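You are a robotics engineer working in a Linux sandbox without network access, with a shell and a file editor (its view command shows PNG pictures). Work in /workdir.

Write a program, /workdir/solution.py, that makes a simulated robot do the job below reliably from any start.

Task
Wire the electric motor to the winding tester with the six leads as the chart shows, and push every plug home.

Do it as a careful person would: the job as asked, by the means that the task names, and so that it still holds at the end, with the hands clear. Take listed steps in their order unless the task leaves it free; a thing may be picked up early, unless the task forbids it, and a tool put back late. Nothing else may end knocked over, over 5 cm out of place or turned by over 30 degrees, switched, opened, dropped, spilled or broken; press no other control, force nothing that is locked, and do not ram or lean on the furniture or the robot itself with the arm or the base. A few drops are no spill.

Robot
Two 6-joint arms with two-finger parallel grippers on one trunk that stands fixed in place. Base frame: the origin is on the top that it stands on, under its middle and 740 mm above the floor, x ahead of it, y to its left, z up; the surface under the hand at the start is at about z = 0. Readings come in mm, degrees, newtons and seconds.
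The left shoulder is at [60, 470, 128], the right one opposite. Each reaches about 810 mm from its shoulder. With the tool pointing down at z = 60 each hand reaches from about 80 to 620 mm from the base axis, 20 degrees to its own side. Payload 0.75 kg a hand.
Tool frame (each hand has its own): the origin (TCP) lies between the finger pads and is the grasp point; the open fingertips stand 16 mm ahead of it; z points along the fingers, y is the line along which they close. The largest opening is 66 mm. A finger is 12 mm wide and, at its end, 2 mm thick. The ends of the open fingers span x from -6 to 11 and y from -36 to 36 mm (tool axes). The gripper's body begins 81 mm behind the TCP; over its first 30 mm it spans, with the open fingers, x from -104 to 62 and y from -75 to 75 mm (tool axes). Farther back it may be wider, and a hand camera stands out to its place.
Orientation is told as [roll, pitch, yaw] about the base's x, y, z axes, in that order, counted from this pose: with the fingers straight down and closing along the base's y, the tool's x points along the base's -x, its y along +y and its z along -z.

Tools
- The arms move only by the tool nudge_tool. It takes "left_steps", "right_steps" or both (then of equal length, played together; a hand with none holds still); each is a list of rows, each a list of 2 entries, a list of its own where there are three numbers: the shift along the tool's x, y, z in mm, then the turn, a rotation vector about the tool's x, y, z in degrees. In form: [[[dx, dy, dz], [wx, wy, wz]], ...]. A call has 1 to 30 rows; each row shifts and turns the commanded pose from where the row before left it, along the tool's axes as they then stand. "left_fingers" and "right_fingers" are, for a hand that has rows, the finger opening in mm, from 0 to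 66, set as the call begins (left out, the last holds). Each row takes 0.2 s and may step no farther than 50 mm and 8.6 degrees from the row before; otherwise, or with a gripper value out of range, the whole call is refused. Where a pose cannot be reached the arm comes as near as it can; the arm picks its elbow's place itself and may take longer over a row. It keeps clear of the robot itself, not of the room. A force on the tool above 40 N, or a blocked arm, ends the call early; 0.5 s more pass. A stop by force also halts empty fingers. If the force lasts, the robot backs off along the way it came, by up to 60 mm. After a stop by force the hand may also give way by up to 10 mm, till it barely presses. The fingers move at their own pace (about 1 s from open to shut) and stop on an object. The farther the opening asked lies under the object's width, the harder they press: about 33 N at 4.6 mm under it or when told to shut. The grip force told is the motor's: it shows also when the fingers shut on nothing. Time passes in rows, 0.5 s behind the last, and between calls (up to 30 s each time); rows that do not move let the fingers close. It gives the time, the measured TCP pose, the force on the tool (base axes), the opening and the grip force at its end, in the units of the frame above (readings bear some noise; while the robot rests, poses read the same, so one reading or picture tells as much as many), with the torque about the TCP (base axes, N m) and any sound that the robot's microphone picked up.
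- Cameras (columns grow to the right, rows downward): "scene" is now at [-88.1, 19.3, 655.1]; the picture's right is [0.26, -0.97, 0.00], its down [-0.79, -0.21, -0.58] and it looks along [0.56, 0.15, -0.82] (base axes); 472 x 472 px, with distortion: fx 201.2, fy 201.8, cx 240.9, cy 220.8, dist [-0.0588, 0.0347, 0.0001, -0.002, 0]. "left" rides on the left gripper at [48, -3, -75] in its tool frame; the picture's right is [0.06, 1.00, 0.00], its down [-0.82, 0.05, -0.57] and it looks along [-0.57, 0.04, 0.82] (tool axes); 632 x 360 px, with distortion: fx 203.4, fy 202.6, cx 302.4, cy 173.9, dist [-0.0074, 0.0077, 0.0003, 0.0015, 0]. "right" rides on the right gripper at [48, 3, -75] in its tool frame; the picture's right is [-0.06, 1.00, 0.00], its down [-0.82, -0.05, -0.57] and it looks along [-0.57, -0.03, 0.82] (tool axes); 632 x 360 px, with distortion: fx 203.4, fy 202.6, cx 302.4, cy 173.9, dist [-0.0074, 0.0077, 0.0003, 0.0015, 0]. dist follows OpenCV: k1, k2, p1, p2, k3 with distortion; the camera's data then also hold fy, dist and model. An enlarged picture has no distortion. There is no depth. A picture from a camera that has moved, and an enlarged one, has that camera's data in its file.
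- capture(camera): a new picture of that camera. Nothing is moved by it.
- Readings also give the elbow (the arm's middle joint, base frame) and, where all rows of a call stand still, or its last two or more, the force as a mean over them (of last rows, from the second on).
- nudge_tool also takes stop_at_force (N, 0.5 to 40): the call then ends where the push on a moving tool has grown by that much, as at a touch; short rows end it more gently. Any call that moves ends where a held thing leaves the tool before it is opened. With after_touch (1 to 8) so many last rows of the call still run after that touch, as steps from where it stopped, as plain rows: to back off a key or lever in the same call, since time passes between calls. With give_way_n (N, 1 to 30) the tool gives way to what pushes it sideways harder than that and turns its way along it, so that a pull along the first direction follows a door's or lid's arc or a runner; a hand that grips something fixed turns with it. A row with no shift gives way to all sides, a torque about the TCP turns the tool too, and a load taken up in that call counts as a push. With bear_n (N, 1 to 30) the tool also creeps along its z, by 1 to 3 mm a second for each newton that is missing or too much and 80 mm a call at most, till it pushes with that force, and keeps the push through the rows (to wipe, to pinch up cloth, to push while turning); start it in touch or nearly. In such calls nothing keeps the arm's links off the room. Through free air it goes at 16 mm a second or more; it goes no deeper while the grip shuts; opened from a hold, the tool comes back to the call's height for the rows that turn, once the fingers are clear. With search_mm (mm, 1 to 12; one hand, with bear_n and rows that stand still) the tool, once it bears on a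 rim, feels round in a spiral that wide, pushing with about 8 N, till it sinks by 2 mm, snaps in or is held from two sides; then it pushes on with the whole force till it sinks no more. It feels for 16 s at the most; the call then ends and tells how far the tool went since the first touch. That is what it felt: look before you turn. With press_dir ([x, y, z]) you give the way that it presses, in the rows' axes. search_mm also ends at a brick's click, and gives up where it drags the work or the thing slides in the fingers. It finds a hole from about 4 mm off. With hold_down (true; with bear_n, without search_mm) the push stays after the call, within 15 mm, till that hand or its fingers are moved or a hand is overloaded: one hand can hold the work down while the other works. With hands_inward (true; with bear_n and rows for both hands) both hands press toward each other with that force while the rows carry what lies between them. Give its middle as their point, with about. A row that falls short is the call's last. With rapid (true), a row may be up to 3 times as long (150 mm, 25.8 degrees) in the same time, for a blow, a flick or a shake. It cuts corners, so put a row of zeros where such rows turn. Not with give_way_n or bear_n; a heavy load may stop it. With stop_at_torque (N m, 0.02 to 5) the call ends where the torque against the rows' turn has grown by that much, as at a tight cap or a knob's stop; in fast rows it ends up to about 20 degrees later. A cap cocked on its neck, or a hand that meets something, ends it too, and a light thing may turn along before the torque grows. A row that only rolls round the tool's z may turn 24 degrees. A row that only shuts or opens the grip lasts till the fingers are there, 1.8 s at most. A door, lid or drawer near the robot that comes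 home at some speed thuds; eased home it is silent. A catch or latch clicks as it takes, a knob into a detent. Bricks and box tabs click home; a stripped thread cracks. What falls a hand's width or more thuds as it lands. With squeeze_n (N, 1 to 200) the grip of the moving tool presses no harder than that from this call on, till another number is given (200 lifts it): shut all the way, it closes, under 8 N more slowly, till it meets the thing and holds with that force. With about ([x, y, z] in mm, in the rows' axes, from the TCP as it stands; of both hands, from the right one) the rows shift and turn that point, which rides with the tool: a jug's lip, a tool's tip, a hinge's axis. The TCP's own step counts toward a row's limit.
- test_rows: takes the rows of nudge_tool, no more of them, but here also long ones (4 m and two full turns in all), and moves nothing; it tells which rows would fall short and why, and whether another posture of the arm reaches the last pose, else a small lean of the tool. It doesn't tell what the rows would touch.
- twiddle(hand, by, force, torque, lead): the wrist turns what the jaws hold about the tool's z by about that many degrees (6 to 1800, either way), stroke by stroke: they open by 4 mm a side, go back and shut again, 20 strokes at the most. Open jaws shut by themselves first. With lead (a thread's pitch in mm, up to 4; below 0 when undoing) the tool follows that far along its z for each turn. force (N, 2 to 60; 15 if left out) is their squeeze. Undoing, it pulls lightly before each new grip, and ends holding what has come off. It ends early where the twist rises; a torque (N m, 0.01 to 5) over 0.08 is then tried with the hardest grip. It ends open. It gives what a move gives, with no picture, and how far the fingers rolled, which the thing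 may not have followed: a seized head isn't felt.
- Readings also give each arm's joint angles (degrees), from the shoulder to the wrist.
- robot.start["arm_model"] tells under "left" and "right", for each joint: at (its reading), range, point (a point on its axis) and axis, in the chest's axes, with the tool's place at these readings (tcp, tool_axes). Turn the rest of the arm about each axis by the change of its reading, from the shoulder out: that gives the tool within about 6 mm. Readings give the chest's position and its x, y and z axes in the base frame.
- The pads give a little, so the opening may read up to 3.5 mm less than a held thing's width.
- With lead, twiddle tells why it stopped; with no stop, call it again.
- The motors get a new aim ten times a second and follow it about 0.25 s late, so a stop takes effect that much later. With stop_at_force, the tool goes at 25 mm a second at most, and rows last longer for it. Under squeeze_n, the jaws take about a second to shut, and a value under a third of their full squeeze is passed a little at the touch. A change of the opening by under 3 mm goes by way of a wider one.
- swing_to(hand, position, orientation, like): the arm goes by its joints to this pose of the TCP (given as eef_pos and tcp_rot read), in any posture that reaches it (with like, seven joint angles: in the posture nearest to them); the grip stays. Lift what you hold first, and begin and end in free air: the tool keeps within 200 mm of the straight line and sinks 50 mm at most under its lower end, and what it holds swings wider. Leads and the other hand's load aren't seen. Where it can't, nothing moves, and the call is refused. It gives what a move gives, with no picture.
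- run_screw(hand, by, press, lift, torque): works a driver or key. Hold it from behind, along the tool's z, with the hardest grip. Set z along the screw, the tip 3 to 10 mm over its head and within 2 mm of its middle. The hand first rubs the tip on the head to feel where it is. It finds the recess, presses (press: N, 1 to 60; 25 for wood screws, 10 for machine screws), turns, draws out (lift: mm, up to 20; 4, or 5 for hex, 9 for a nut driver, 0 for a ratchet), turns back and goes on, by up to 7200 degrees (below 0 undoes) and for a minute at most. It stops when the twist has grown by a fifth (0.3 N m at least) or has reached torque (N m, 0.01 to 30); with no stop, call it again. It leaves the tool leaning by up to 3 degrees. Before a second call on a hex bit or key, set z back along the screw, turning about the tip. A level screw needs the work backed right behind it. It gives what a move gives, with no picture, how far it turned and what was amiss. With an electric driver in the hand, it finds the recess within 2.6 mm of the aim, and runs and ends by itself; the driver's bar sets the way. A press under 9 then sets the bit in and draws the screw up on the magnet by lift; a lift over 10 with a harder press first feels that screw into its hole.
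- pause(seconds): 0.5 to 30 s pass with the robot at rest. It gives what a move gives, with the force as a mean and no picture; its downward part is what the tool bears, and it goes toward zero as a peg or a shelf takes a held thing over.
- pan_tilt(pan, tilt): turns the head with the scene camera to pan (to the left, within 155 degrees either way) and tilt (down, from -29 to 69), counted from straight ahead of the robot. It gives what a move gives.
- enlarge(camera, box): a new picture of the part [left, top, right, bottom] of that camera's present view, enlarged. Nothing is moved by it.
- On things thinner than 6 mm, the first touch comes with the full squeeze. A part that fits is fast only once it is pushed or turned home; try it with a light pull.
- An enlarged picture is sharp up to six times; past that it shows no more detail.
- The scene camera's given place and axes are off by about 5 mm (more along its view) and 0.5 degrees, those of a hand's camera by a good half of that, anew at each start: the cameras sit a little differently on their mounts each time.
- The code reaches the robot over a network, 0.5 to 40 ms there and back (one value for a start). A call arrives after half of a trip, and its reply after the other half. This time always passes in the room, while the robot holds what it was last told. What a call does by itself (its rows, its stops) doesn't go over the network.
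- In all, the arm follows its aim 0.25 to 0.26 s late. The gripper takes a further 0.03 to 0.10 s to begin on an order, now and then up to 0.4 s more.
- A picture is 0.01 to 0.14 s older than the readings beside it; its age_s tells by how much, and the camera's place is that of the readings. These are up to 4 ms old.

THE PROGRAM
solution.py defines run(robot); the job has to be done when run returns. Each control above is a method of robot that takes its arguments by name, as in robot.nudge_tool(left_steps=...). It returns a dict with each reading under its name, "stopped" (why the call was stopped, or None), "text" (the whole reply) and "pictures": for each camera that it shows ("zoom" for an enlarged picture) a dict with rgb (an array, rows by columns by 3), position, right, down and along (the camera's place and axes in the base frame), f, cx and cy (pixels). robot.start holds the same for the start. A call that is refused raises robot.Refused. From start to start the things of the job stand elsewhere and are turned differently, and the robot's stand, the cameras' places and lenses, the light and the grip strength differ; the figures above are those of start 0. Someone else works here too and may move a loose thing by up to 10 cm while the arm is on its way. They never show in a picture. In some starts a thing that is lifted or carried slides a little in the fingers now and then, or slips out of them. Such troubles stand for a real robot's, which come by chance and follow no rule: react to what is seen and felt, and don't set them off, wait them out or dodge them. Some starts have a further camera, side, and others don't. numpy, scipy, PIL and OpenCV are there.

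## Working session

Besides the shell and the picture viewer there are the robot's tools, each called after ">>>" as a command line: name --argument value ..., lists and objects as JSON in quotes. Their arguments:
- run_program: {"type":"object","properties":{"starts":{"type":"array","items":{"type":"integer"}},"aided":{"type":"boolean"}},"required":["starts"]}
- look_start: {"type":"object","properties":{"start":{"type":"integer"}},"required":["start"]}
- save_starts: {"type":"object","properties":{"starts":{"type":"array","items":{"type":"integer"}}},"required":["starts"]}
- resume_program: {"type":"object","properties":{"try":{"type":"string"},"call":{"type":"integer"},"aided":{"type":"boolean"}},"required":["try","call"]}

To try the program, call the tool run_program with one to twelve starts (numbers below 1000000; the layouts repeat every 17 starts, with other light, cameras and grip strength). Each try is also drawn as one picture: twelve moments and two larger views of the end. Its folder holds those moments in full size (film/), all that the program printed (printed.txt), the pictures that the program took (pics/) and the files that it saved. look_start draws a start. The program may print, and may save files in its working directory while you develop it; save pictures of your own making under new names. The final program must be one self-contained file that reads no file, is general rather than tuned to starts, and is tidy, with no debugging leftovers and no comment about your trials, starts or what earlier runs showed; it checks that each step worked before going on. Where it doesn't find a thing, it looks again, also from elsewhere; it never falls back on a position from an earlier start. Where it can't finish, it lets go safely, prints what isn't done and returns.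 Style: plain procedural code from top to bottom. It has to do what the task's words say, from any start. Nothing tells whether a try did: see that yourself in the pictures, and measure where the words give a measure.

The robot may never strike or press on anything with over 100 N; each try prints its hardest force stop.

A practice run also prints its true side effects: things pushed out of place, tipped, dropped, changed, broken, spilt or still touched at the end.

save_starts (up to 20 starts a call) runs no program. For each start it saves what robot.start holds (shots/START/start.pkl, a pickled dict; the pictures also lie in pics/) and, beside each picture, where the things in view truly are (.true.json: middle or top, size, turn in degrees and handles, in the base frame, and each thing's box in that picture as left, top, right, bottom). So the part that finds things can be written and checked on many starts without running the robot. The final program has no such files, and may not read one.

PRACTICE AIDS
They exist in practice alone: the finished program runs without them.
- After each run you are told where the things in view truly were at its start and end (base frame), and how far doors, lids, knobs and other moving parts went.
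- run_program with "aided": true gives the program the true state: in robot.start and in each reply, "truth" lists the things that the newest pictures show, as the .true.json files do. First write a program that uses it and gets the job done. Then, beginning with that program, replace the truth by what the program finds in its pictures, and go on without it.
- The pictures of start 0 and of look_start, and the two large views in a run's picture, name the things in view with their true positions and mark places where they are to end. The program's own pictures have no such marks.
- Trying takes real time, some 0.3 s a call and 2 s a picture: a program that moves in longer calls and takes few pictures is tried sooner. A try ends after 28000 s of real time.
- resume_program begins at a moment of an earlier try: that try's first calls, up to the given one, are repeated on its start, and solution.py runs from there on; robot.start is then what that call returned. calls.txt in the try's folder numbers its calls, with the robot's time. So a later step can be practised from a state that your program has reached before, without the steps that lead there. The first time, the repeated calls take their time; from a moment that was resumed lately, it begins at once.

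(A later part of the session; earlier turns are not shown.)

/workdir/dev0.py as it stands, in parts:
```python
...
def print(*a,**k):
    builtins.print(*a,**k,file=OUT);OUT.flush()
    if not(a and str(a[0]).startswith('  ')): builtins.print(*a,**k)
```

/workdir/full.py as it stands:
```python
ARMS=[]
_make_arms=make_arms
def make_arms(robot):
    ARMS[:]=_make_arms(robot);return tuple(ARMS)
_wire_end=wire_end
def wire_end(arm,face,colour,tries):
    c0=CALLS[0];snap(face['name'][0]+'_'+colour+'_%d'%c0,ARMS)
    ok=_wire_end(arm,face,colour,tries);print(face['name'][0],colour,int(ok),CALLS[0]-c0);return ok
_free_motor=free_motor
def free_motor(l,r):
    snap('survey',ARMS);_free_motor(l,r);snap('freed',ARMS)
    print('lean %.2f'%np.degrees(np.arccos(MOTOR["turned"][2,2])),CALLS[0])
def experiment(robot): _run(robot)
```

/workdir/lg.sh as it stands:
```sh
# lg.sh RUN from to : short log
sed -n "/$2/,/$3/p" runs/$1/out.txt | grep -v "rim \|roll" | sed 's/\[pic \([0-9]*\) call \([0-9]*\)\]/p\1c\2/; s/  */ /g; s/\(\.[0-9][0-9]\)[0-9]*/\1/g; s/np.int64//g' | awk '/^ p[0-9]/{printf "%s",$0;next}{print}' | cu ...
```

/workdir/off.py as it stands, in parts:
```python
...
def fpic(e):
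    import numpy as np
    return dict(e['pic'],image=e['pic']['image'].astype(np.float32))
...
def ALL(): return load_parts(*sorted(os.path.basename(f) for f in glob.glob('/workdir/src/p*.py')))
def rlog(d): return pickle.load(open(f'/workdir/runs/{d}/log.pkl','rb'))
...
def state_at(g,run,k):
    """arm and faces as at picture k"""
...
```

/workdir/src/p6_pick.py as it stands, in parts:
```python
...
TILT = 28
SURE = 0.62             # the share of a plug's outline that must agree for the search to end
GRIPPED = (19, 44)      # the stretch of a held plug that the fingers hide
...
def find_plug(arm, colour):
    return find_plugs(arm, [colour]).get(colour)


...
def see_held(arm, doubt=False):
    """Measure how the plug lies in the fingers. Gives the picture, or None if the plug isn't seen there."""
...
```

View /workdir/v/a.png

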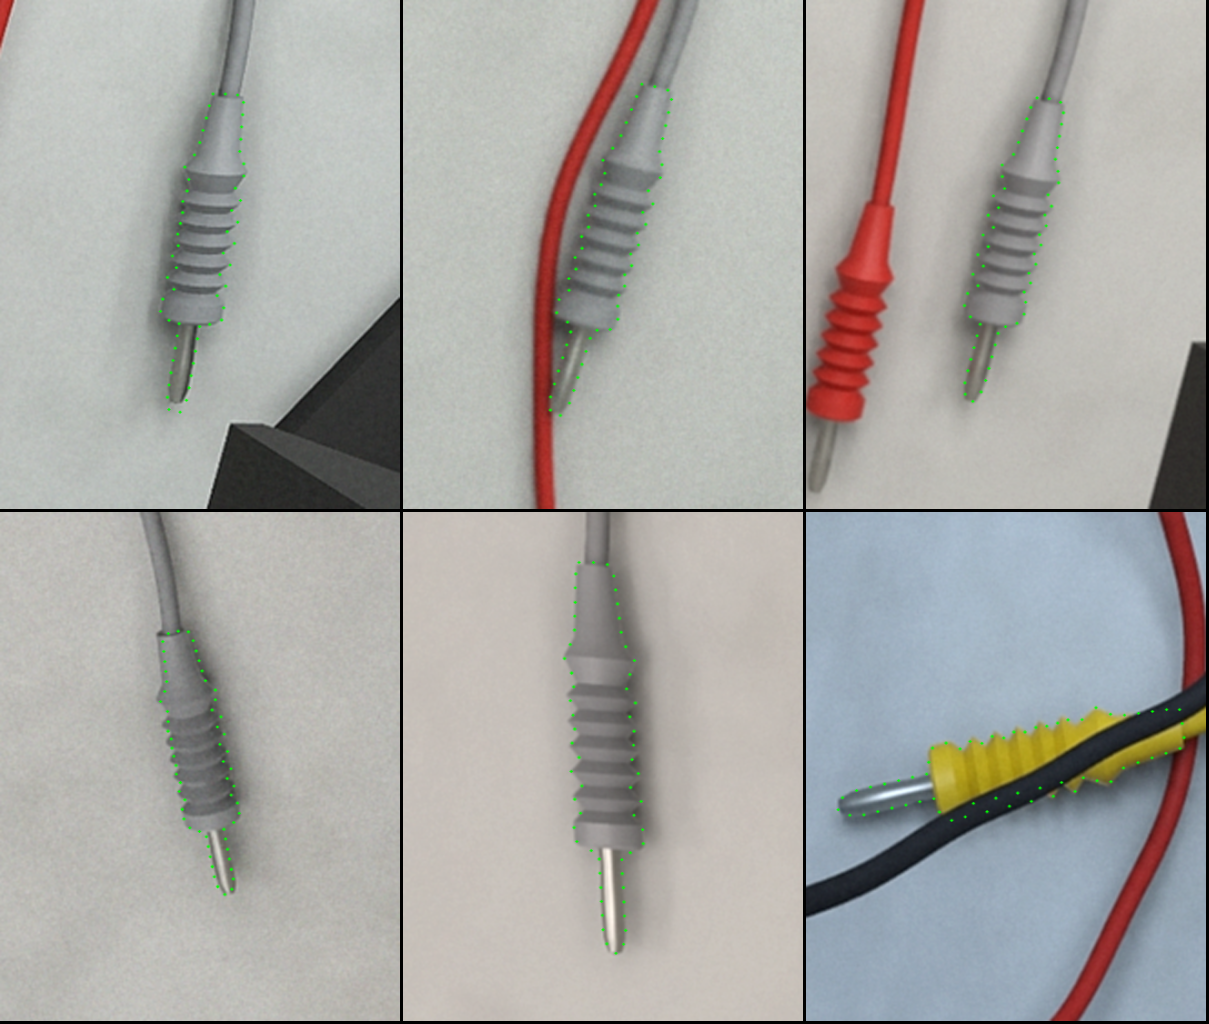

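```bash
cd /workdir && sed -i 's/SURE = 0.62             #/SURE = 0.6              #/' src/p6_pick.py && python fin.py >/dev/null && awk 'length>120{print FILENAME":"FNR": "$0}' solution.py; python - <<'E'
from off import *
g=ALL();globals().update(g);np.set_printoptions(precision=1,suppress=True,linewidth=200)
P=[e for e in rlog('046_start67') if e['tag']=='pic']
arm,e=state_at(g,'046_start67',24);g['picture']=lambda *a:fpic(e);see_held(arm,True)
arm,e=state_at(g,'046_start67',18)
def pic(a,t,w): return fpic(P[18] if w>200 else P[20])
g['picture']=pic;g['travel']=lambda *a:True
print(find_plug(arm,'grey'))
E
python mk.py full.py; rm -rf src_v047; cp -r src src_v047
```

```text
   held 0.90 [-25.3   1.3  25.9] [-52.3  -0.2  23.5] [-24.4   1.5  27.7]
   candidate 0.53 [ 540.5 -125.5    6. ] 12.0
   on table 0.00 0.00 [ 518.1 -135.4    6. ] 12 0
   on table 0.00 0.00 [ 562.9 -115.6    6. ] -168 0
   candidate 0.52 [ 134.5 -207.5    6. ] 270.0
   on table 0.26 0.77 [ 133.8 -203.4   10.8] -83 12
   on table 0.21 0.50 [ 133.5 -197.4   10.5] 89 6
(array([ 137.7, -233.4,   17.2]), array([ 0.1, -1. ,  0.2]))
```

>>> run_program --starts '[84,70,78,79,80,82,74,73,81,83,101,72]' --aided false

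```text
start 84: the program ran to its end; ended at 713 s after 571 calls; force stops 1, the hardest at 40 N; side effects: none; picture: runs/047_start84/film.png
truly, at the start (base frame, mm): grey lead middle [118.0, 76.0, 2.0]; grey plug middle [107.0, 357.0, 6.0], turned -179.0 degrees; grey plug middle [129.0, -204.0, 6.0], turned -179.0 degrees; red lead middle [88.0, -19.0, 2.0]; red plug middle [68.0, 261.0, 6.0], turned -177.0 degrees; red plug middle [110.0, -299.0, 6.0], turned -177.0 degrees; brown lead middle [166.0, 47.0, 2.0]; brown plug middle [175.0, 328.0, 6.0], turned 177.0 degrees; brown plug middle [159.0, -234.0, 6.0], turned 177.0 degrees; blue lead middle [233.0, 107.0, 2.0]; blue plug middle [248.0, 387.0, 6.0], turned 174.0 degrees; blue plug middle [223.0, -174.0, 6.0], turned 176.0 degrees; black lead middle [287.0, 13.0, 2.0]; black plug middle [265.0, 292.0, 6.0], turned 177.0 degrees; black plug middle [325.0, -265.0, 6.0], turned -174.0 degrees; yellow lead middle [327.0, 150.0, 3.0]
truly, at the end (base frame, mm): grey lead middle [302.0, 5.0, 110.0]; grey plug middle [384.0, 126.0, 159.0], turned -65.0 degrees; grey plug middle [318.0, -145.0, 45.0], turned -94.0 degrees; red lead middle [302.0, 87.0, 133.0]; red plug middle [426.0, 168.0, 159.0], turned -65.0 degrees; red plug middle [326.0, -34.0, 45.0], turned -95.0 degrees; brown lead middle [331.0, 50.0, 182.0]; brown plug middle [378.0, 202.0, 159.0], turned -66.0 degrees; brown plug middle [329.0, 3.0, 45.0], turned -95.0 degrees; blue lead middle [310.0, 20.0, 132.0]; blue plug middle [423.0, 205.0, 159.0], turned -21.0 degrees; blue plug middle [315.0, -181.0, 45.0], turned -95.0 degrees; black lead middle [295.0, 51.0, 80.0]; black plug middle [381.0, 164.0, 159.0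], turned -20.0 degrees; black plug middle [323.0, -71.0, 45.0], turned -95.0 degrees; yellow lead middle [306.0, 36.0, 81.0]
lean 0.18 70
t black 1 54
t yellow 1 35
t blue 1 34
t brown 1 34
t grey 1 38
t red 1 40
m yellow 1 54
m grey 1 35
m red 1 52
m black 1 33
m blue 1 38
m brown 1 35
All six leads are plugged home at both ends.

start 70: the program ran to its end; ended at 699 s after 562 calls; force stops 0; side effects: none; picture: runs/047_start70/film.png
truly, at the start (base frame, mm): grey lead middle [193.0, 131.0, 2.0]; grey plug middle [179.0, 412.0, 6.0], turned -178.0 degrees; grey plug middle [208.0, -149.0, 6.0], turned -178.0 degrees; red lead middle [239.0, 149.0, 2.0]; red plug middle [239.0, 430.0, 6.0], turned 179.0 degrees; red plug middle [240.0, -132.0, 6.0], turned 179.0 degrees; brown lead middle [284.0, 59.0, 2.0]; brown plug middle [286.0, 340.0, 6.0], turned 178.0 degrees; brown plug middle [283.0, -222.0, 6.0], turned 178.0 degrees; blue lead middle [317.0, 197.0, 2.0]; blue plug middle [322.0, 478.0, 6.0], turned 178.0 degrees; blue plug middle [314.0, -84.0, 6.0], turned 178.0 degrees; black lead middle [331.0, 75.0, 2.0]; black plug middle [344.0, 356.0, 6.0], turned 176.0 degrees; black plug middle [318.0, -206.0, 6.0], turned 176.0 degrees; yellow lead middle [433.0, 171.0, 3.0]
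truly, at the end (base frame, mm): grey lead middle [372.0, 135.0, 105.0]; grey plug middle [458.0, 235.0, 159.0], turned -69.0 degrees; grey plug middle [418.0, -32.0, 45.0], turned -93.0 degrees; red lead middle [377.0, 195.0, 88.0]; red plug middle [503.0, 273.0, 159.0], turned -68.0 degrees; red plug middle [422.0, 79.0, 45.0], turned -92.0 degrees; brown lead middle [377.0, 153.0, 125.0]; brown plug middle [457.0, 310.0, 159.0], turned 20.0 degrees; brown plug middle [423.0, 116.0, 45.0], turned -93.0 degrees; blue lead middle [399.0, 127.0, 120.0]; blue plug middle [503.0, 311.0, 159.0], turned -25.0 degrees; blue plug middle [416.0, -69.0, 45.0], turned -93.0 degrees; black lead middle [362.0, 157.0, 87.0]; black plug middle [457.0, 272.0, 159.0], turned -26.0 degrees; black plug middle [421.0, 42.0, 45.0], turned -93.0 degrees; yellow lead middle [384.0, 144.0, 82.0]
lean 0.30 75
t yellow 1 37
t black 1 37
t blue 1 38
t brown 1 38
t red 1 40
t grey 1 35
m yellow 1 53
m grey 1 43
m red 1 42
m black 1 37
m blue 1 36
m brown 1 34
All six leads are plugged home at both ends.

start 78: the program ran to its end; ended at 688 s after 546 calls; force stops 0; side effects: none; picture: runs/047_start78/film.png
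truly, at the start (base frame, mm): grey lead middle [210.0, 33.0, 2.0]; grey plug middle [198.0, 314.0, 6.0], turned -178.0 degrees; grey plug middle [223.0, -248.0, 6.0], turned -178.0 degrees; red lead middle [176.0, -2.0, 3.0]; red plug middle [246.0, 268.0, 6.0], turned 170.0 degrees; red plug middle [149.0, -277.0, 6.0], turned -178.0 degrees; brown lead middle [270.0, 8.0, 2.0]; brown plug middle [285.0, 289.0, 6.0], turned 176.0 degrees; brown plug middle [257.0, -272.0, 6.0], turned 176.0 degrees; blue lead middle [311.0, 76.0, 2.0]; blue plug middle [320.0, 356.0, 6.0], turned 179.0 degrees; blue plug middle [291.0, -204.0, 6.0], turned 173.0 degrees; black lead middle [334.0, -34.0, 2.0]; black plug middle [336.0, 245.0, 6.0], turned -174.0 degrees; black plug middle [315.0, -313.0, 6.0], turned 176.0 degrees; yellow lead middle [464.0, 142.0, 2.0]
truly, at the end (base frame, mm): grey lead middle [413.0, 1.0, 106.0]; grey plug middle [487.0, 135.0, 159.0], turned -75.0 degrees; grey plug middle [444.0, -140.0, 45.0], turned -86.0 degrees; red lead middle [431.0, 92.0, 102.0]; red plug middle [535.0, 170.0, 159.0], turned 170.0 degrees; red plug middle [437.0, -29.0, 45.0], turned -87.0 degrees; brown lead middle [459.0, 58.0, 185.0]; brown plug middle [492.0, 211.0, 159.0], turned -29.0 degrees; brown plug middle [434.0, 8.0, 45.0], turned -86.0 degrees; blue lead middle [430.0, 21.0, 123.0]; blue plug middle [538.0, 207.0, 159.0], turned -30.0 degrees; blue plug middle [446.0, -176.0, 45.0], turned -88.0 degrees; black lead middle [391.0, 55.0, 85.0]; black plug middle [489.0, 173.0, 159.0], turned -29.0 degrees; black plug middle [439.0, -66.0, 45.0], turned -87.0 degrees; yellow lead middle [421.0, 29.0, 81.0]
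lean 0.13 73
t yellow 1 38
t black 1 39
t blue 1 38
t brown 1 35
t grey 1 38
t red 1 39
m yellow 1 50
m grey 1 37
m red 1 36
m black 1 36
m blue 1 35
m brown 1 32
All six leads are plugged home at both ends.

start 79: the program ran to its end; ended at 589 s after 498 calls; force stops 0; side effects: none; picture: runs/047_start79/film.png
truly, at the start (base frame, mm): grey lead middle [208.0, -96.0, 2.0]; grey plug middle [209.0, 185.0, 6.0], turned 179.0 degrees; grey plug middle [208.0, -377.0, 6.0], turned 178.0 degrees; red lead middle [228.0, 42.0, 2.0]; red plug middle [216.0, 322.0, 6.0], turned -179.0 degrees; red plug middle [240.0, -239.0, 6.0], turned -180.0 degrees; brown lead middle [266.0, -60.0, 4.0]; brown plug middle [315.0, 214.0, 6.0], turned 167.0 degrees; brown plug middle [243.0, -338.0, 6.0], turned 174.0 degrees; blue lead middle [272.0, 29.0, 3.0]; blue plug middle [280.0, 307.0, 6.0], turned 169.0 degrees; blue plug middle [276.0, -250.0, 6.0], turned -108.0 degrees; black lead middle [330.0, -8.0, 2.0]; black plug middle [328.0, 273.0, 6.0], turned -177.0 degrees; black plug middle [317.0, -289.0, 6.0], turned 175.0 degrees; yellow lead middle [364.0, 100.0, 2.0]
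truly, at the end (base frame, mm): grey lead middle [390.0, 19.0, 96.0]; grey plug middle [468.0, 128.0, 159.0], turned -71.0 degrees; grey plug middle [421.0, -151.0, 45.0], turned -91.0 degrees; red lead middle [389.0, 85.0, 86.0]; red plug middle [514.0, 166.0, 159.0], turned -71.0 degrees; red plug middle [421.0, -40.0, 45.0], turned -90.0 degrees; brown lead middle [399.0, 37.0, 139.0]; brown plug middle [469.0, 204.0, 159.0], turned -29.0 degrees; brown plug middle [422.0, -3.0, 45.0], turned -92.0 degrees; blue lead middle [409.0, 12.0, 124.0]; blue plug middle [514.0, 203.0, 159.0], turned -61.0 degrees; blue plug middle [420.0, -187.0, 45.0], turned -92.0 degrees; black lead middle [377.0, 52.0, 81.0]; black plug middle [468.0, 166.0, 159.0], turned -26.0 degrees; black plug middle [421.0, -77.0, 45.0], turned -92.0 degrees; yellow lead middle [397.0, 25.0, 85.0]
lean 0.27 23
t yellow 1 36
t black 1 40
t blue 1 35
t brown 1 36
t red 1 34
t grey 1 45
m yellow 1 37
m grey 1 50
m red 1 33
m black 1 37
m blue 1 35
m brown 1 35
All six leads are plugged home at both ends.

start 80: the program ran to its end; ended at 682 s after 571 calls; force stops 0; side effects: none; picture: runs/047_start80/film.png
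truly, at the start (base frame, mm): red lead middle [268.0, 111.0, 2.0]; red plug middle [273.0, 392.0, 6.0], turned 178.0 degrees; red plug middle [264.0, -170.0, 6.0], turned 178.0 degrees; brown lead middle [301.0, -10.0, 2.0]; brown plug middle [297.0, 271.0, 6.0], turned 180.0 degrees; brown plug middle [307.0, -291.0, 6.0], turned 180.0 degrees; blue lead middle [326.0, 130.0, 2.0]; blue plug middle [332.0, 410.0, 6.0], turned 178.0 degrees; blue plug middle [321.0, -151.0, 6.0], turned 178.0 degrees; black lead middle [369.0, -29.0, 2.0]; black plug middle [357.0, 252.0, 6.0], turned -179.0 degrees; black plug middle [382.0, -309.0, 6.0], turned -179.0 degrees; yellow lead middle [405.0, 59.0, 2.0]; yellow plug middle [416.0, 340.0, 6.0], turned 177.0 degrees; yellow plug middle [394.0, -222.0, 6.0], turned 177.0 degrees; winding tester middle [506.0, -102.0, 55.0], turned -95.0 degrees
truly, at the end (base frame, mm): grey lead middle [395.0, 10.0, 103.0]; grey plug middle [481.0, 109.0, 159.0], turned -68.0 degrees; red lead middle [404.0, 79.0, 88.0]; red plug middle [526.0, 149.0, 159.0], turned -69.0 degrees; brown lead middle [387.0, 36.0, 127.0]; brown plug middle [478.0, 185.0, 159.0], turned -69.0 degrees; blue lead middle [408.0, 14.0, 114.0]; blue plug middle [524.0, 187.0, 159.0], turned -69.0 degrees; blue plug middle [429.0, -188.0, 45.0], turned -96.0 degrees; black lead middle [385.0, 37.0, 82.0]; black plug middle [480.0, 147.0, 159.0], turned -23.0 degrees; yellow lead middle [412.0, 18.0, 84.0]; yellow plug middle [527.0, 111.0, 159.0], turned -70.0 degrees; yellow plug middle [436.0, -114.0, 45.0], turned -96.0 degrees; short stitch middle [340.0, -434.0, 25.0], turned -90.0 degrees; medium stitch middle [340.0, -398.0, 25.0], turned -90.0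 degrees
lean 0.40 23
t yellow 1 52
t black 1 35
t blue 1 33
t brown 1 36
t red 1 34
t grey 1 34
m yellow 1 39
m grey 1 50
m red 1 42
m black 1 39
m blue 1 96
m brown 1 39
All six leads are plugged home at both ends.

start 82: the program ran to its end; ended at 626 s after 505 calls; force stops 0; side effects: none; picture: runs/047_start82/film.png
truly, at the start (base frame, mm): grey lead middle [176.0, -71.0, 2.0]; grey plug middle [206.0, 209.0, 6.0], turned 174.0 degrees; grey plug middle [147.0, -350.0, 6.0], turned 173.0 degrees; red lead middle [181.0, 2.0, 3.0]; red plug middle [168.0, 277.0, 6.0], turned 170.0 degrees; red plug middle [192.0, -275.0, 6.0], turned 173.0 degrees; brown lead middle [387.0, 95.0, 2.0]; brown plug middle [352.0, 371.0, 6.0], turned -175.0 degrees; brown plug middle [420.0, -183.0, 6.0], turned -174.0 degrees; blue lead middle [320.0, 115.0, 4.0]; blue plug middle [321.0, 393.0, 6.0], turned 168.0 degrees; blue plug middle [315.0, -164.0, 6.0], turned 172.0 degrees; black lead middle [275.0, -61.0, 2.0]; black plug middle [342.0, 208.0, 6.0], turned 144.0 degrees; black plug middle [241.0, -338.0, 6.0], turned 169.0 degrees; yellow lead middle [394.0, 88.0, 3.0]
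truly, at the end (base frame, mm): grey lead middle [387.0, 1.0, 83.0]; grey plug middle [481.0, 131.0, 159.0], turned -73.0 degrees; grey plug middle [445.0, -144.0, 45.0], turned -86.0 degrees; red lead middle [396.0, 76.0, 127.0]; red plug middle [528.0, 167.0, 159.0], turned -30.0 degrees; red plug middle [438.0, -34.0, 45.0], turned -84.0 degrees; brown lead middle [443.0, 108.0, 144.0]; brown plug middle [484.0, 207.0, 159.0], turned 152.0 degrees; brown plug middle [435.0, 3.0, 45.0], turned -87.0 degrees; blue lead middle [425.0, 20.0, 109.0]; blue plug middle [530.0, 205.0, 159.0], turned -27.0 degrees; blue plug middle [446.0, -181.0, 45.0], turned -89.0 degrees; black lead middle [383.0, 37.0, 95.0]; black plug middle [483.0, 169.0, 159.0], turned -118.0 degrees; black plug middle [439.0, -71.0, 45.0], turned -85.0 degrees; yellow lead middle [413.0, 31.0, 80.0]
lean 0.04 23
t brown 1 63
t yellow 1 38
t blue 1 36
t black 1 35
t red 1 35
t grey 1 43
m yellow 1 34
m grey 1 34
m red 1 36
m black 1 33
m blue 1 37
m brown 1 36
All six leads are plugged home at both ends.

start 74: the program ran to its end; ended at 616 s after 526 calls; force stops 0; side effects: none; picture: runs/047_start74/film.png
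truly, at the start (base frame, mm): grey lead middle [165.0, -97.0, 3.0]; grey plug middle [136.0, 181.0, 6.0], turned -177.0 degrees; grey plug middle [206.0, -374.0, 6.0], turned -175.0 degrees; red lead middle [168.0, 21.0, 4.0]; red plug middle [132.0, 297.0, 6.0], turned -175.0 degrees; red plug middle [196.0, -254.0, 6.0], turned -121.0 degrees; brown lead middle [179.0, 6.0, 3.0]; brown plug middle [227.0, 282.0, 6.0], turned 169.0 degrees; brown plug middle [131.0, -269.0, 6.0], turned 171.0 degrees; blue lead middle [271.0, 75.0, 4.0]; blue plug middle [270.0, 355.0, 6.0], turned 180.0 degrees; blue plug middle [279.0, -205.0, 6.0], turned -172.0 degrees; black lead middle [274.0, -13.0, 2.0]; black plug middle [289.0, 267.0, 6.0], turned 178.0 degrees; black plug middle [261.0, -293.0, 6.0], turned 179.0 degrees; yellow lead middle [317.0, -16.0, 2.0]
truly, at the end (base frame, mm): grey lead middle [331.0, 22.0, 97.0]; grey plug middle [427.0, 134.0, 159.0], turned 109.0 degrees; grey plug middle [366.0, -125.0, 45.0], turned -90.0 degrees; red lead middle [339.0, 109.0, 101.0]; red plug middle [473.0, 172.0, 159.0], turned -71.0 degrees; red plug middle [365.0, -15.0, 45.0], turned -90.0 degrees; brown lead middle [410.0, 102.0, 167.0]; brown plug middle [427.0, 210.0, 159.0], turned -71.0 degrees; brown plug middle [366.0, 23.0, 45.0], turned 90.0 degrees; blue lead middle [358.0, 31.0, 120.0]; blue plug middle [473.0, 210.0, 159.0], turned -25.0 degrees; blue plug middle [366.0, -162.0, 45.0], turned -91.0 degrees; black lead middle [325.0, 55.0, 103.0]; black plug middle [427.0, 172.0, 159.0], turned 23.0 degrees; black plug middle [364.0, -52.0, 45.0], turned -90.0 degrees; yellow lead middle [353.0, 35.0, 84.0]
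lean 0.10 23
t yellow 1 39
t blue 1 37
t black 1 35
t grey 1 57
t red 1 49
t brown 1 37
m yellow 1 38
m grey 1 47
m red 1 35
m black 1 34
m blue 1 36
m brown 1 37
All six leads are plugged home at both ends.

start 73: the program ran to its end; ended at 657 s after 531 calls; force stops 0; side effects: none; picture: runs/047_start73/film.png
truly, at the start (base frame, mm): grey lead middle [162.0, -29.0, 2.0]; grey plug middle [185.0, 251.0, 6.0], turned 174.0 degrees; grey plug middle [139.0, -309.0, 6.0], turned 174.0 degrees; red lead middle [247.0, 121.0, 2.0]; red plug middle [231.0, 401.0, 6.0], turned -178.0 degrees; red plug middle [264.0, -160.0, 6.0], turned -178.0 degrees; brown lead middle [283.0, 38.0, 2.0]; brown plug middle [279.0, 319.0, 6.0], turned 180.0 degrees; brown plug middle [288.0, -243.0, 6.0], turned 180.0 degrees; blue lead middle [320.0, 79.0, 2.0]; blue plug middle [319.0, 360.0, 6.0], turned 179.0 degrees; blue plug middle [323.0, -202.0, 6.0], turned 179.0 degrees; black lead middle [336.0, -6.0, 2.0]; black plug middle [342.0, 275.0, 6.0], turned 178.0 degrees; black plug middle [330.0, -287.0, 6.0], turned 178.0 degrees; yellow lead middle [420.0, 75.0, 2.0]
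truly, at the end (base frame, mm): grey lead middle [367.0, -13.0, 114.0]; grey plug middle [480.0, 133.0, 159.0], turned -79.0 degrees; grey plug middle [401.0, -130.0, 45.0], turned -92.0 degrees; red lead middle [386.0, 69.0, 164.0]; red plug middle [531.0, 164.0, 159.0], turned -34.0 degrees; red plug middle [406.0, -19.0, 45.0], turned -93.0 degrees; brown lead middle [373.0, 84.0, 170.0]; brown plug middle [491.0, 208.0, 159.0], turned -123.0 degrees; brown plug middle [408.0, 18.0, 45.0], turned -93.0 degrees; blue lead middle [403.0, 29.0, 120.0]; blue plug middle [537.0, 201.0, 159.0], turned -34.0 degrees; blue plug middle [400.0, -167.0, 45.0], turned -95.0 degrees; black lead middle [378.0, 65.0, 84.0]; black plug middle [486.0, 170.0, 159.0], turned -33.0 degrees; black plug middle [405.0, -56.0, 45.0], turned -94.0 degrees; yellow lead middle [439.0, 30.0, 92.0]
lean 0.15 75
t black 1 35
t blue 1 33
t brown 1 37
t red 1 36
t yellow 1 37
t grey 1 38
m yellow 1 36
m grey 1 47
m red 1 36
m black 1 32
m blue 1 33
m brown 1 34
All six leads are plugged home at both ends.

start 81: the program ran to its end; ended at 665 s after 538 calls; force stops 0; side effects: none; picture: runs/047_start81/film.png
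truly, at the start (base frame, mm): grey lead middle [198.0, 2.0, 3.0]; grey plug middle [150.0, 267.0, 6.0], turned 173.0 degrees; grey plug middle [238.0, -262.0, 6.0], turned 163.0 degrees; red lead middle [196.0, 73.0, 2.0]; red plug middle [203.0, 354.0, 6.0], turned 178.0 degrees; red plug middle [189.0, -207.0, 6.0], turned 178.0 degrees; brown lead middle [280.0, 69.0, 2.0]; brown plug middle [282.0, 350.0, 6.0], turned 178.0 degrees; brown plug middle [279.0, -212.0, 6.0], turned 178.0 degrees; blue lead middle [316.0, 135.0, 2.0]; blue plug middle [311.0, 415.0, 6.0], turned -180.0 degrees; blue plug middle [322.0, -146.0, 6.0], turned -180.0 degrees; black lead middle [363.0, 4.0, 2.0]; black plug middle [405.0, 282.0, 6.0], turned 170.0 degrees; black plug middle [322.0, -274.0, 6.0], turned 170.0 degrees; yellow lead middle [443.0, 189.0, 2.0]
truly, at the end (base frame, mm): grey lead middle [403.0, 71.0, 95.0]; grey plug middle [490.0, 183.0, 159.0], turned -71.0 degrees; grey plug middle [420.0, -78.0, 45.0], turned -100.0 degrees; red lead middle [406.0, 184.0, 96.0]; red plug middle [535.0, 221.0, 159.0], turned -70.0 degrees; red plug middle [438.0, 31.0, 45.0], turned -99.0 degrees; brown lead middle [380.0, 129.0, 114.0]; brown plug middle [490.0, 259.0, 159.0], turned -70.0 degrees; brown plug middle [444.0, 68.0, 45.0], turned -99.0 degrees; blue lead middle [419.0, 87.0, 106.0]; blue plug middle [535.0, 259.0, 159.0], turned -24.0 degrees; blue plug middle [413.0, -114.0, 45.0], turned -102.0 degrees; black lead middle [395.0, 112.0, 81.0]; black plug middle [490.0, 221.0, 159.0], turned 13.0 degrees; black plug middle [432.0, -5.0, 45.0], turned -100.0 degrees; yellow lead middle [416.0, 97.0, 82.0]
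lean 0.16 74
t yellow 1 38
t blue 1 34
t black 1 40
t brown 1 34
t grey 1 36
t red 1 39
m yellow 1 52
m grey 1 31
m red 1 32
m black 1 37
m blue 1 35
m brown 1 39
All six leads are plugged home at both ends.

start 83: the program ran to its end; ended at 738 s after 559 calls; force stops 0; side effects: none; picture: runs/047_start83/film.png
truly, at the start (base frame, mm): grey lead middle [111.0, -11.0, 2.0]; grey plug middle [149.0, 268.0, 6.0], turned 171.0 degrees; grey plug middle [72.0, -289.0, 6.0], turned 171.0 degrees; red lead middle [199.0, 97.0, 2.0]; red plug middle [197.0, 378.0, 6.0], turned 179.0 degrees; red plug middle [201.0, -184.0, 6.0], turned 179.0 degrees; brown lead middle [238.0, 62.0, 2.0]; brown plug middle [239.0, 343.0, 6.0], turned 179.0 degrees; brown plug middle [239.0, -219.0, 6.0], turned 179.0 degrees; blue lead middle [267.0, 125.0, 2.0]; blue plug middle [267.0, 406.0, 6.0], turned 179.0 degrees; blue plug middle [269.0, -156.0, 6.0], turned 179.0 degrees; black lead middle [297.0, 28.0, 2.0]; black plug middle [297.0, 309.0, 6.0], turned 179.0 degrees; black plug middle [298.0, -253.0, 6.0], turned 179.0 degrees; yellow lead middle [366.0, 91.0, 2.0]
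truly, at the end (base frame, mm): grey lead middle [324.0, 26.0, 86.0]; grey plug middle [407.0, 164.0, 159.0], turned -23.0 degrees; grey plug middle [371.0, -110.0, 45.0], turned -94.0 degrees; red lead middle [331.0, 113.0, 89.0]; red plug middle [451.0, 204.0, 159.0], turned -69.0 degrees; red plug middle [379.0, 1.0, 45.0], turned -94.0 degrees; brown lead middle [385.0, 87.0, 85.0]; brown plug middle [340.0, 175.0, 7.0], turned 39.0 degrees; brown plug middle [382.0, 38.0, 45.0], turned -94.0 degrees; blue lead middle [349.0, 59.0, 125.0]; blue plug middle [450.0, 242.0, 159.0], turned -24.0 degrees; blue plug middle [370.0, -146.0, 45.0], turned -94.0 degrees; black lead middle [317.0, 99.0, 80.0]; black plug middle [405.0, 202.0, 159.0], turned -40.0 degrees; black plug middle [376.0, -36.0, 45.0], turned -95.0 degrees; yellow lead middle [365.0, 68.0, 151.0]
lean 0.16 68
t black 1 36
t blue 1 36
t brown 1 38
t red 1 39
t yellow 1 35
t grey 1 37
m yellow 1 56
m grey 1 37
m red 1 32
m black 1 34
m blue 1 34
m brown 0 13
m brown 0 13
m brown 0 13
Not plugged home: brown at the motor

start 101: the program ran to its end; ended at 707 s after 570 calls; force stops 0; side effects: none; picture: runs/047_start101/film.png
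truly, at the start (base frame, mm): grey lead middle [118.0, 76.0, 2.0]; grey plug middle [107.0, 357.0, 6.0], turned -179.0 degrees; grey plug middle [129.0, -204.0, 6.0], turned -179.0 degrees; red lead middle [88.0, -19.0, 2.0]; red plug middle [68.0, 261.0, 6.0], turned -177.0 degrees; red plug middle [110.0, -299.0, 6.0], turned -177.0 degrees; brown lead middle [166.0, 47.0, 2.0]; brown plug middle [175.0, 328.0, 6.0], turned 177.0 degrees; brown plug middle [159.0, -234.0, 6.0], turned 177.0 degrees; blue lead middle [233.0, 107.0, 2.0]; blue plug middle [248.0, 387.0, 6.0], turned 174.0 degrees; blue plug middle [223.0, -174.0, 6.0], turned 176.0 degrees; black lead middle [287.0, 13.0, 2.0]; black plug middle [265.0, 292.0, 6.0], turned 177.0 degrees; black plug middle [325.0, -265.0, 6.0], turned -174.0 degrees; yellow lead middle [327.0, 150.0, 3.0]
truly, at the end (base frame, mm): grey lead middle [300.0, 4.0, 111.0]; grey plug middle [383.0, 124.0, 159.0], turned -64.0 degrees; grey plug middle [317.0, -145.0, 45.0], turned -94.0 degrees; red lead middle [301.0, 86.0, 132.0]; red plug middle [426.0, 166.0, 159.0], turned -66.0 degrees; red plug middle [325.0, -34.0, 45.0], turned -95.0 degrees; brown lead middle [328.0, 49.0, 182.0]; brown plug middle [377.0, 200.0, 159.0], turned -66.0 degrees; brown plug middle [329.0, 3.0, 45.0], turned -95.0 degrees; blue lead middle [309.0, 19.0, 132.0]; blue plug middle [422.0, 203.0, 159.0], turned -20.0 degrees; blue plug middle [314.0, -181.0, 45.0], turned -95.0 degrees; black lead middle [294.0, 50.0, 79.0]; black plug middle [380.0, 162.0, 159.0], turned -21.0 degrees; black plug middle [323.0, -71.0, 45.0], turned -95.0 degrees; yellow lead middle [305.0, 35.0, 81.0]
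lean 0.19 75
t black 1 55
t yellow 1 40
t blue 1 37
t brown 1 38
t grey 1 33
t red 1 38
m yellow 1 54
m grey 1 35
m red 1 35
m black 1 39
m blue 1 38
m brown 1 34
All six leads are plugged home at both ends.

start 72: the program ran to its end; ended at 634 s after 531 calls; force stops 0; side effects: none; picture: runs/047_start72/film.png
truly, at the start (base frame, mm): grey lead middle [174.0, -51.0, 2.0]; grey plug middle [167.0, 230.0, 6.0], turned -180.0 degrees; grey plug middle [183.0, -331.0, 6.0], turned -180.0 degrees; red lead middle [250.0, 133.0, 2.0]; red plug middle [272.0, 411.0, 6.0], turned 173.0 degrees; red plug middle [263.0, -146.0, 6.0], turned -177.0 degrees; brown lead middle [283.0, -9.0, 2.0]; brown plug middle [280.0, 271.0, 6.0], turned -176.0 degrees; brown plug middle [286.0, -289.0, 6.0], turned 180.0 degrees; blue lead middle [311.0, 77.0, 2.0]; blue plug middle [321.0, 358.0, 6.0], turned 177.0 degrees; blue plug middle [304.0, -204.0, 6.0], turned 177.0 degrees; black lead middle [351.0, 28.0, 2.0]; black plug middle [357.0, 309.0, 6.0], turned 178.0 degrees; black plug middle [346.0, -253.0, 6.0], turned 178.0 degrees; yellow lead middle [399.0, 47.0, 2.0]
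truly, at the end (base frame, mm): grey lead middle [395.0, -13.0, 105.0]; grey plug middle [458.0, 122.0, 159.0], turned -65.0 degrees; grey plug middle [414.0, -148.0, 45.0], turned -91.0 degrees; red lead middle [378.0, 96.0, 90.0]; red plug middle [500.0, 164.0, 159.0], turned -60.0 degrees; red plug middle [416.0, -37.0, 45.0], turned -91.0 degrees; brown lead middle [379.0, 37.0, 145.0]; brown plug middle [451.0, 197.0, 159.0], turned -20.0 degrees; brown plug middle [417.0, 0.0, 45.0], turned -92.0 degrees; blue lead middle [396.0, 14.0, 115.0]; blue plug middle [497.0, 201.0, 159.0], turned -20.0 degrees; blue plug middle [414.0, -184.0, 45.0], turned -92.0 degrees; black lead middle [359.0, 42.0, 83.0]; black plug middle [454.0, 159.0, 159.0], turned -28.0 degrees; black plug middle [415.0, -74.0, 45.0], turned -92.0 degrees; yellow lead middle [386.0, 27.0, 83.0]
lean 0.15 23
t yellow 1 54
t black 1 39
t blue 1 35
t brown 1 37
t red 1 37
t grey 1 42
m yellow 1 66
m grey 1 39
m red 1 33
m black 1 33
m blue 1 35
m brown 1 36
All six leads are plugged home at both ends.
```

```bash
cd /workdir; bash lg.sh 047_start83 "== motor blue" "^m brown" | grep -v push; grep -n "hand:" runs/047_start*/out.txt | cut -c1-170
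```

```text
 == motor blue 11
 p102c465 candidate 0.54 [266.5 331.5 6. ] 84.0
 p103c466 on table 0.40 0.98 [266.42 332.66 9.37] 84 -3
 on table 0.33 0.54 [265.41 327.23 6.12] -96 0
 grasp 33.0 (28, 0, 0)
 p104c468 on table 0.42 0.98 [263.76 328.88 7.59] 84 -1
 closed 10.8 [-0.37 0.09 0.95] [ 0. -2.9 8.1] blue
 p105c474 held 0.97 [-22.84 0.14 26.77] [-50.59 0.02 26.9 ] [-23.76 0. 25.95]
 p106c477 held 0.93 [-22.91 0.18 26.48] [-50.81 0.05 26.48] [-22.84 0.14 26.77]
 socket 0.63 [ 0. -0.4 -0. ]
 p107c497 face 0.94 of 0.47 [ 0.04 0.09 -0.18] [ 0.04 0.02 -0. ]
 gap 0.55 [-0.5 -1. 1.5]
m blue 1 34
 snap m_brown_497 at call 497
 == motor brown 12
 p108c499 p109c501 p110c503 candidate 0.21 [351.5 40.5 6. ] 216.0
 p111c504 on table 0.19 0.26 [353.96 47.01 10.21] -151 12
 on table 0.18 0.25 [366.17 55.67 10.06] 42 12
 p112c506 p113c508 p114c510m brown 0 13
runs/047_start101/out.txt:50:    right hand: stopped in row 3 (right hand): the force on the tool changed by as much as was asked; the commanded pose now lies on the row'
runs/047_start101/out.txt:342:    left hand: stopped in row 3 (left hand): the force on the tool changed by as much as was asked; the commanded pose now lies on the row's
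runs/047_start80/out.txt:52:    right hand: stopped in row 1 (right hand): the held thing left the tool; the commanded pose is now the measured one
runs/047_start82/out.txt:66:    right hand: stopped in row 7 (right hand): the held thing left the tool; the commanded pose is now the measured one
runs/047_start83/out.txt:337:    left hand: stopped in row 3 (left hand): the force on the tool changed by as much as was asked; the commanded pose now lies on the row's 
runs/047_start84/out.txt:50:    right hand: stopped in row 3 (right hand): the force on the tool changed by as much as was asked; the commanded pose now lies on the row's
runs/047_start84/out.txt:52:    left hand: stopped in row 4 (left hand): the force on the tool changed by as much as was asked; the commanded pose now lies on the row's l
runs/047_start84/out.txt:343:    left hand: stopped in row 3 (left hand): the force on the tool changed by as much as was asked; the commanded pose now lies on the row's 
runs/047_start84/out.txt:354:    left hand: stopped in row 1 (left hand): the force on the tool passed its limit at 40 N (the readings are from after the stop); the comma
```

```bash
cd /workdir && bash lg.sh 047_start80 "== motor blue" "^m blue" | grep -v push
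```

```text
 == motor blue 11
 p88c429 candidate 0.41 [323.5 279.5 6. ] 84.0
 p89c430 on table 0.38 0.96 [323.81 281.04 6. ] 81 0
 on table 0.33 0.60 [322.83 274.9 9.91] -98 -8
 grasp 33.0 (28, 0, 0)
 p90c432 on table 0.50 1.00 [322.43 284.86 7.1 ] 82 -1
 closed 10.8 [ 1.22 -0.81 2.92] [ 1.1 -4.2 12.7] blue
 p91c439 held 0.97 [-24.06 0.63 28.53] [-50.96 -0.1 26.21] [-23.57 0. 28.04]
 p92c442 held 0.91 [-23.83 0.54 27.86] [-51.09 -0.24 25.94] [-24.06 0.63 28.53]
 socket 0.57 [3.8 1.8 0. ]
 p93c457 held 0.90 [-24.1 0.67 27.45] [-51.49 -0.03 25.14] [-23.83 0.54 27.86]
 socket 0.56 [3.8 1.8 0. ]
 p94c469 held 0.92 [-24.27 0.65 27.39] [-51.67 -0.08 24.76] [-24.1 0.67 27.45]
 socket 0.57 [4. 1.6 0. ]
 p95c486 face 0.95 of 0.54 [0.04 0.07 0.04] [ 0.03 0.05 -0.03]
 == motor blue 12
 p96c488 candidate 0.47 [359.5 261.5 6. ] 96.0
 p97c489 on table 0.45 0.98 [359.35 262.63 6.11] 96 -1
 on table 0.36 0.57 [359.49 256.66 9.97] -84 -5
 grasp 33.0 (28, -15, 0)
 p98c491 on table 0.49 0.97 [358.58 267.08 7.19] 95 -1
 closed 11.2 [-0.61 0.09 2.67] [-3.1 -0.2 10.9] blue
 p99c497 held 0.99 [-22.4 1.25 29.98] [-51. 0.91 26.1 ] [-21.97 0. 29.58]
 p100c500 held 0.90 [-22.34 1.11 29.36] [-51.22 0.68 25.67] [-22.4 1.25 29.98]
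 socket 0.59 [3.6 1.8 0. ]
 p101c523 face 0.92 of 0.44 [ 0.02 -0.05 0.09] [-0.1 -0.05 0.03]
 gap 0.50 [-0. -1. 1.]
m blue 1 96
```

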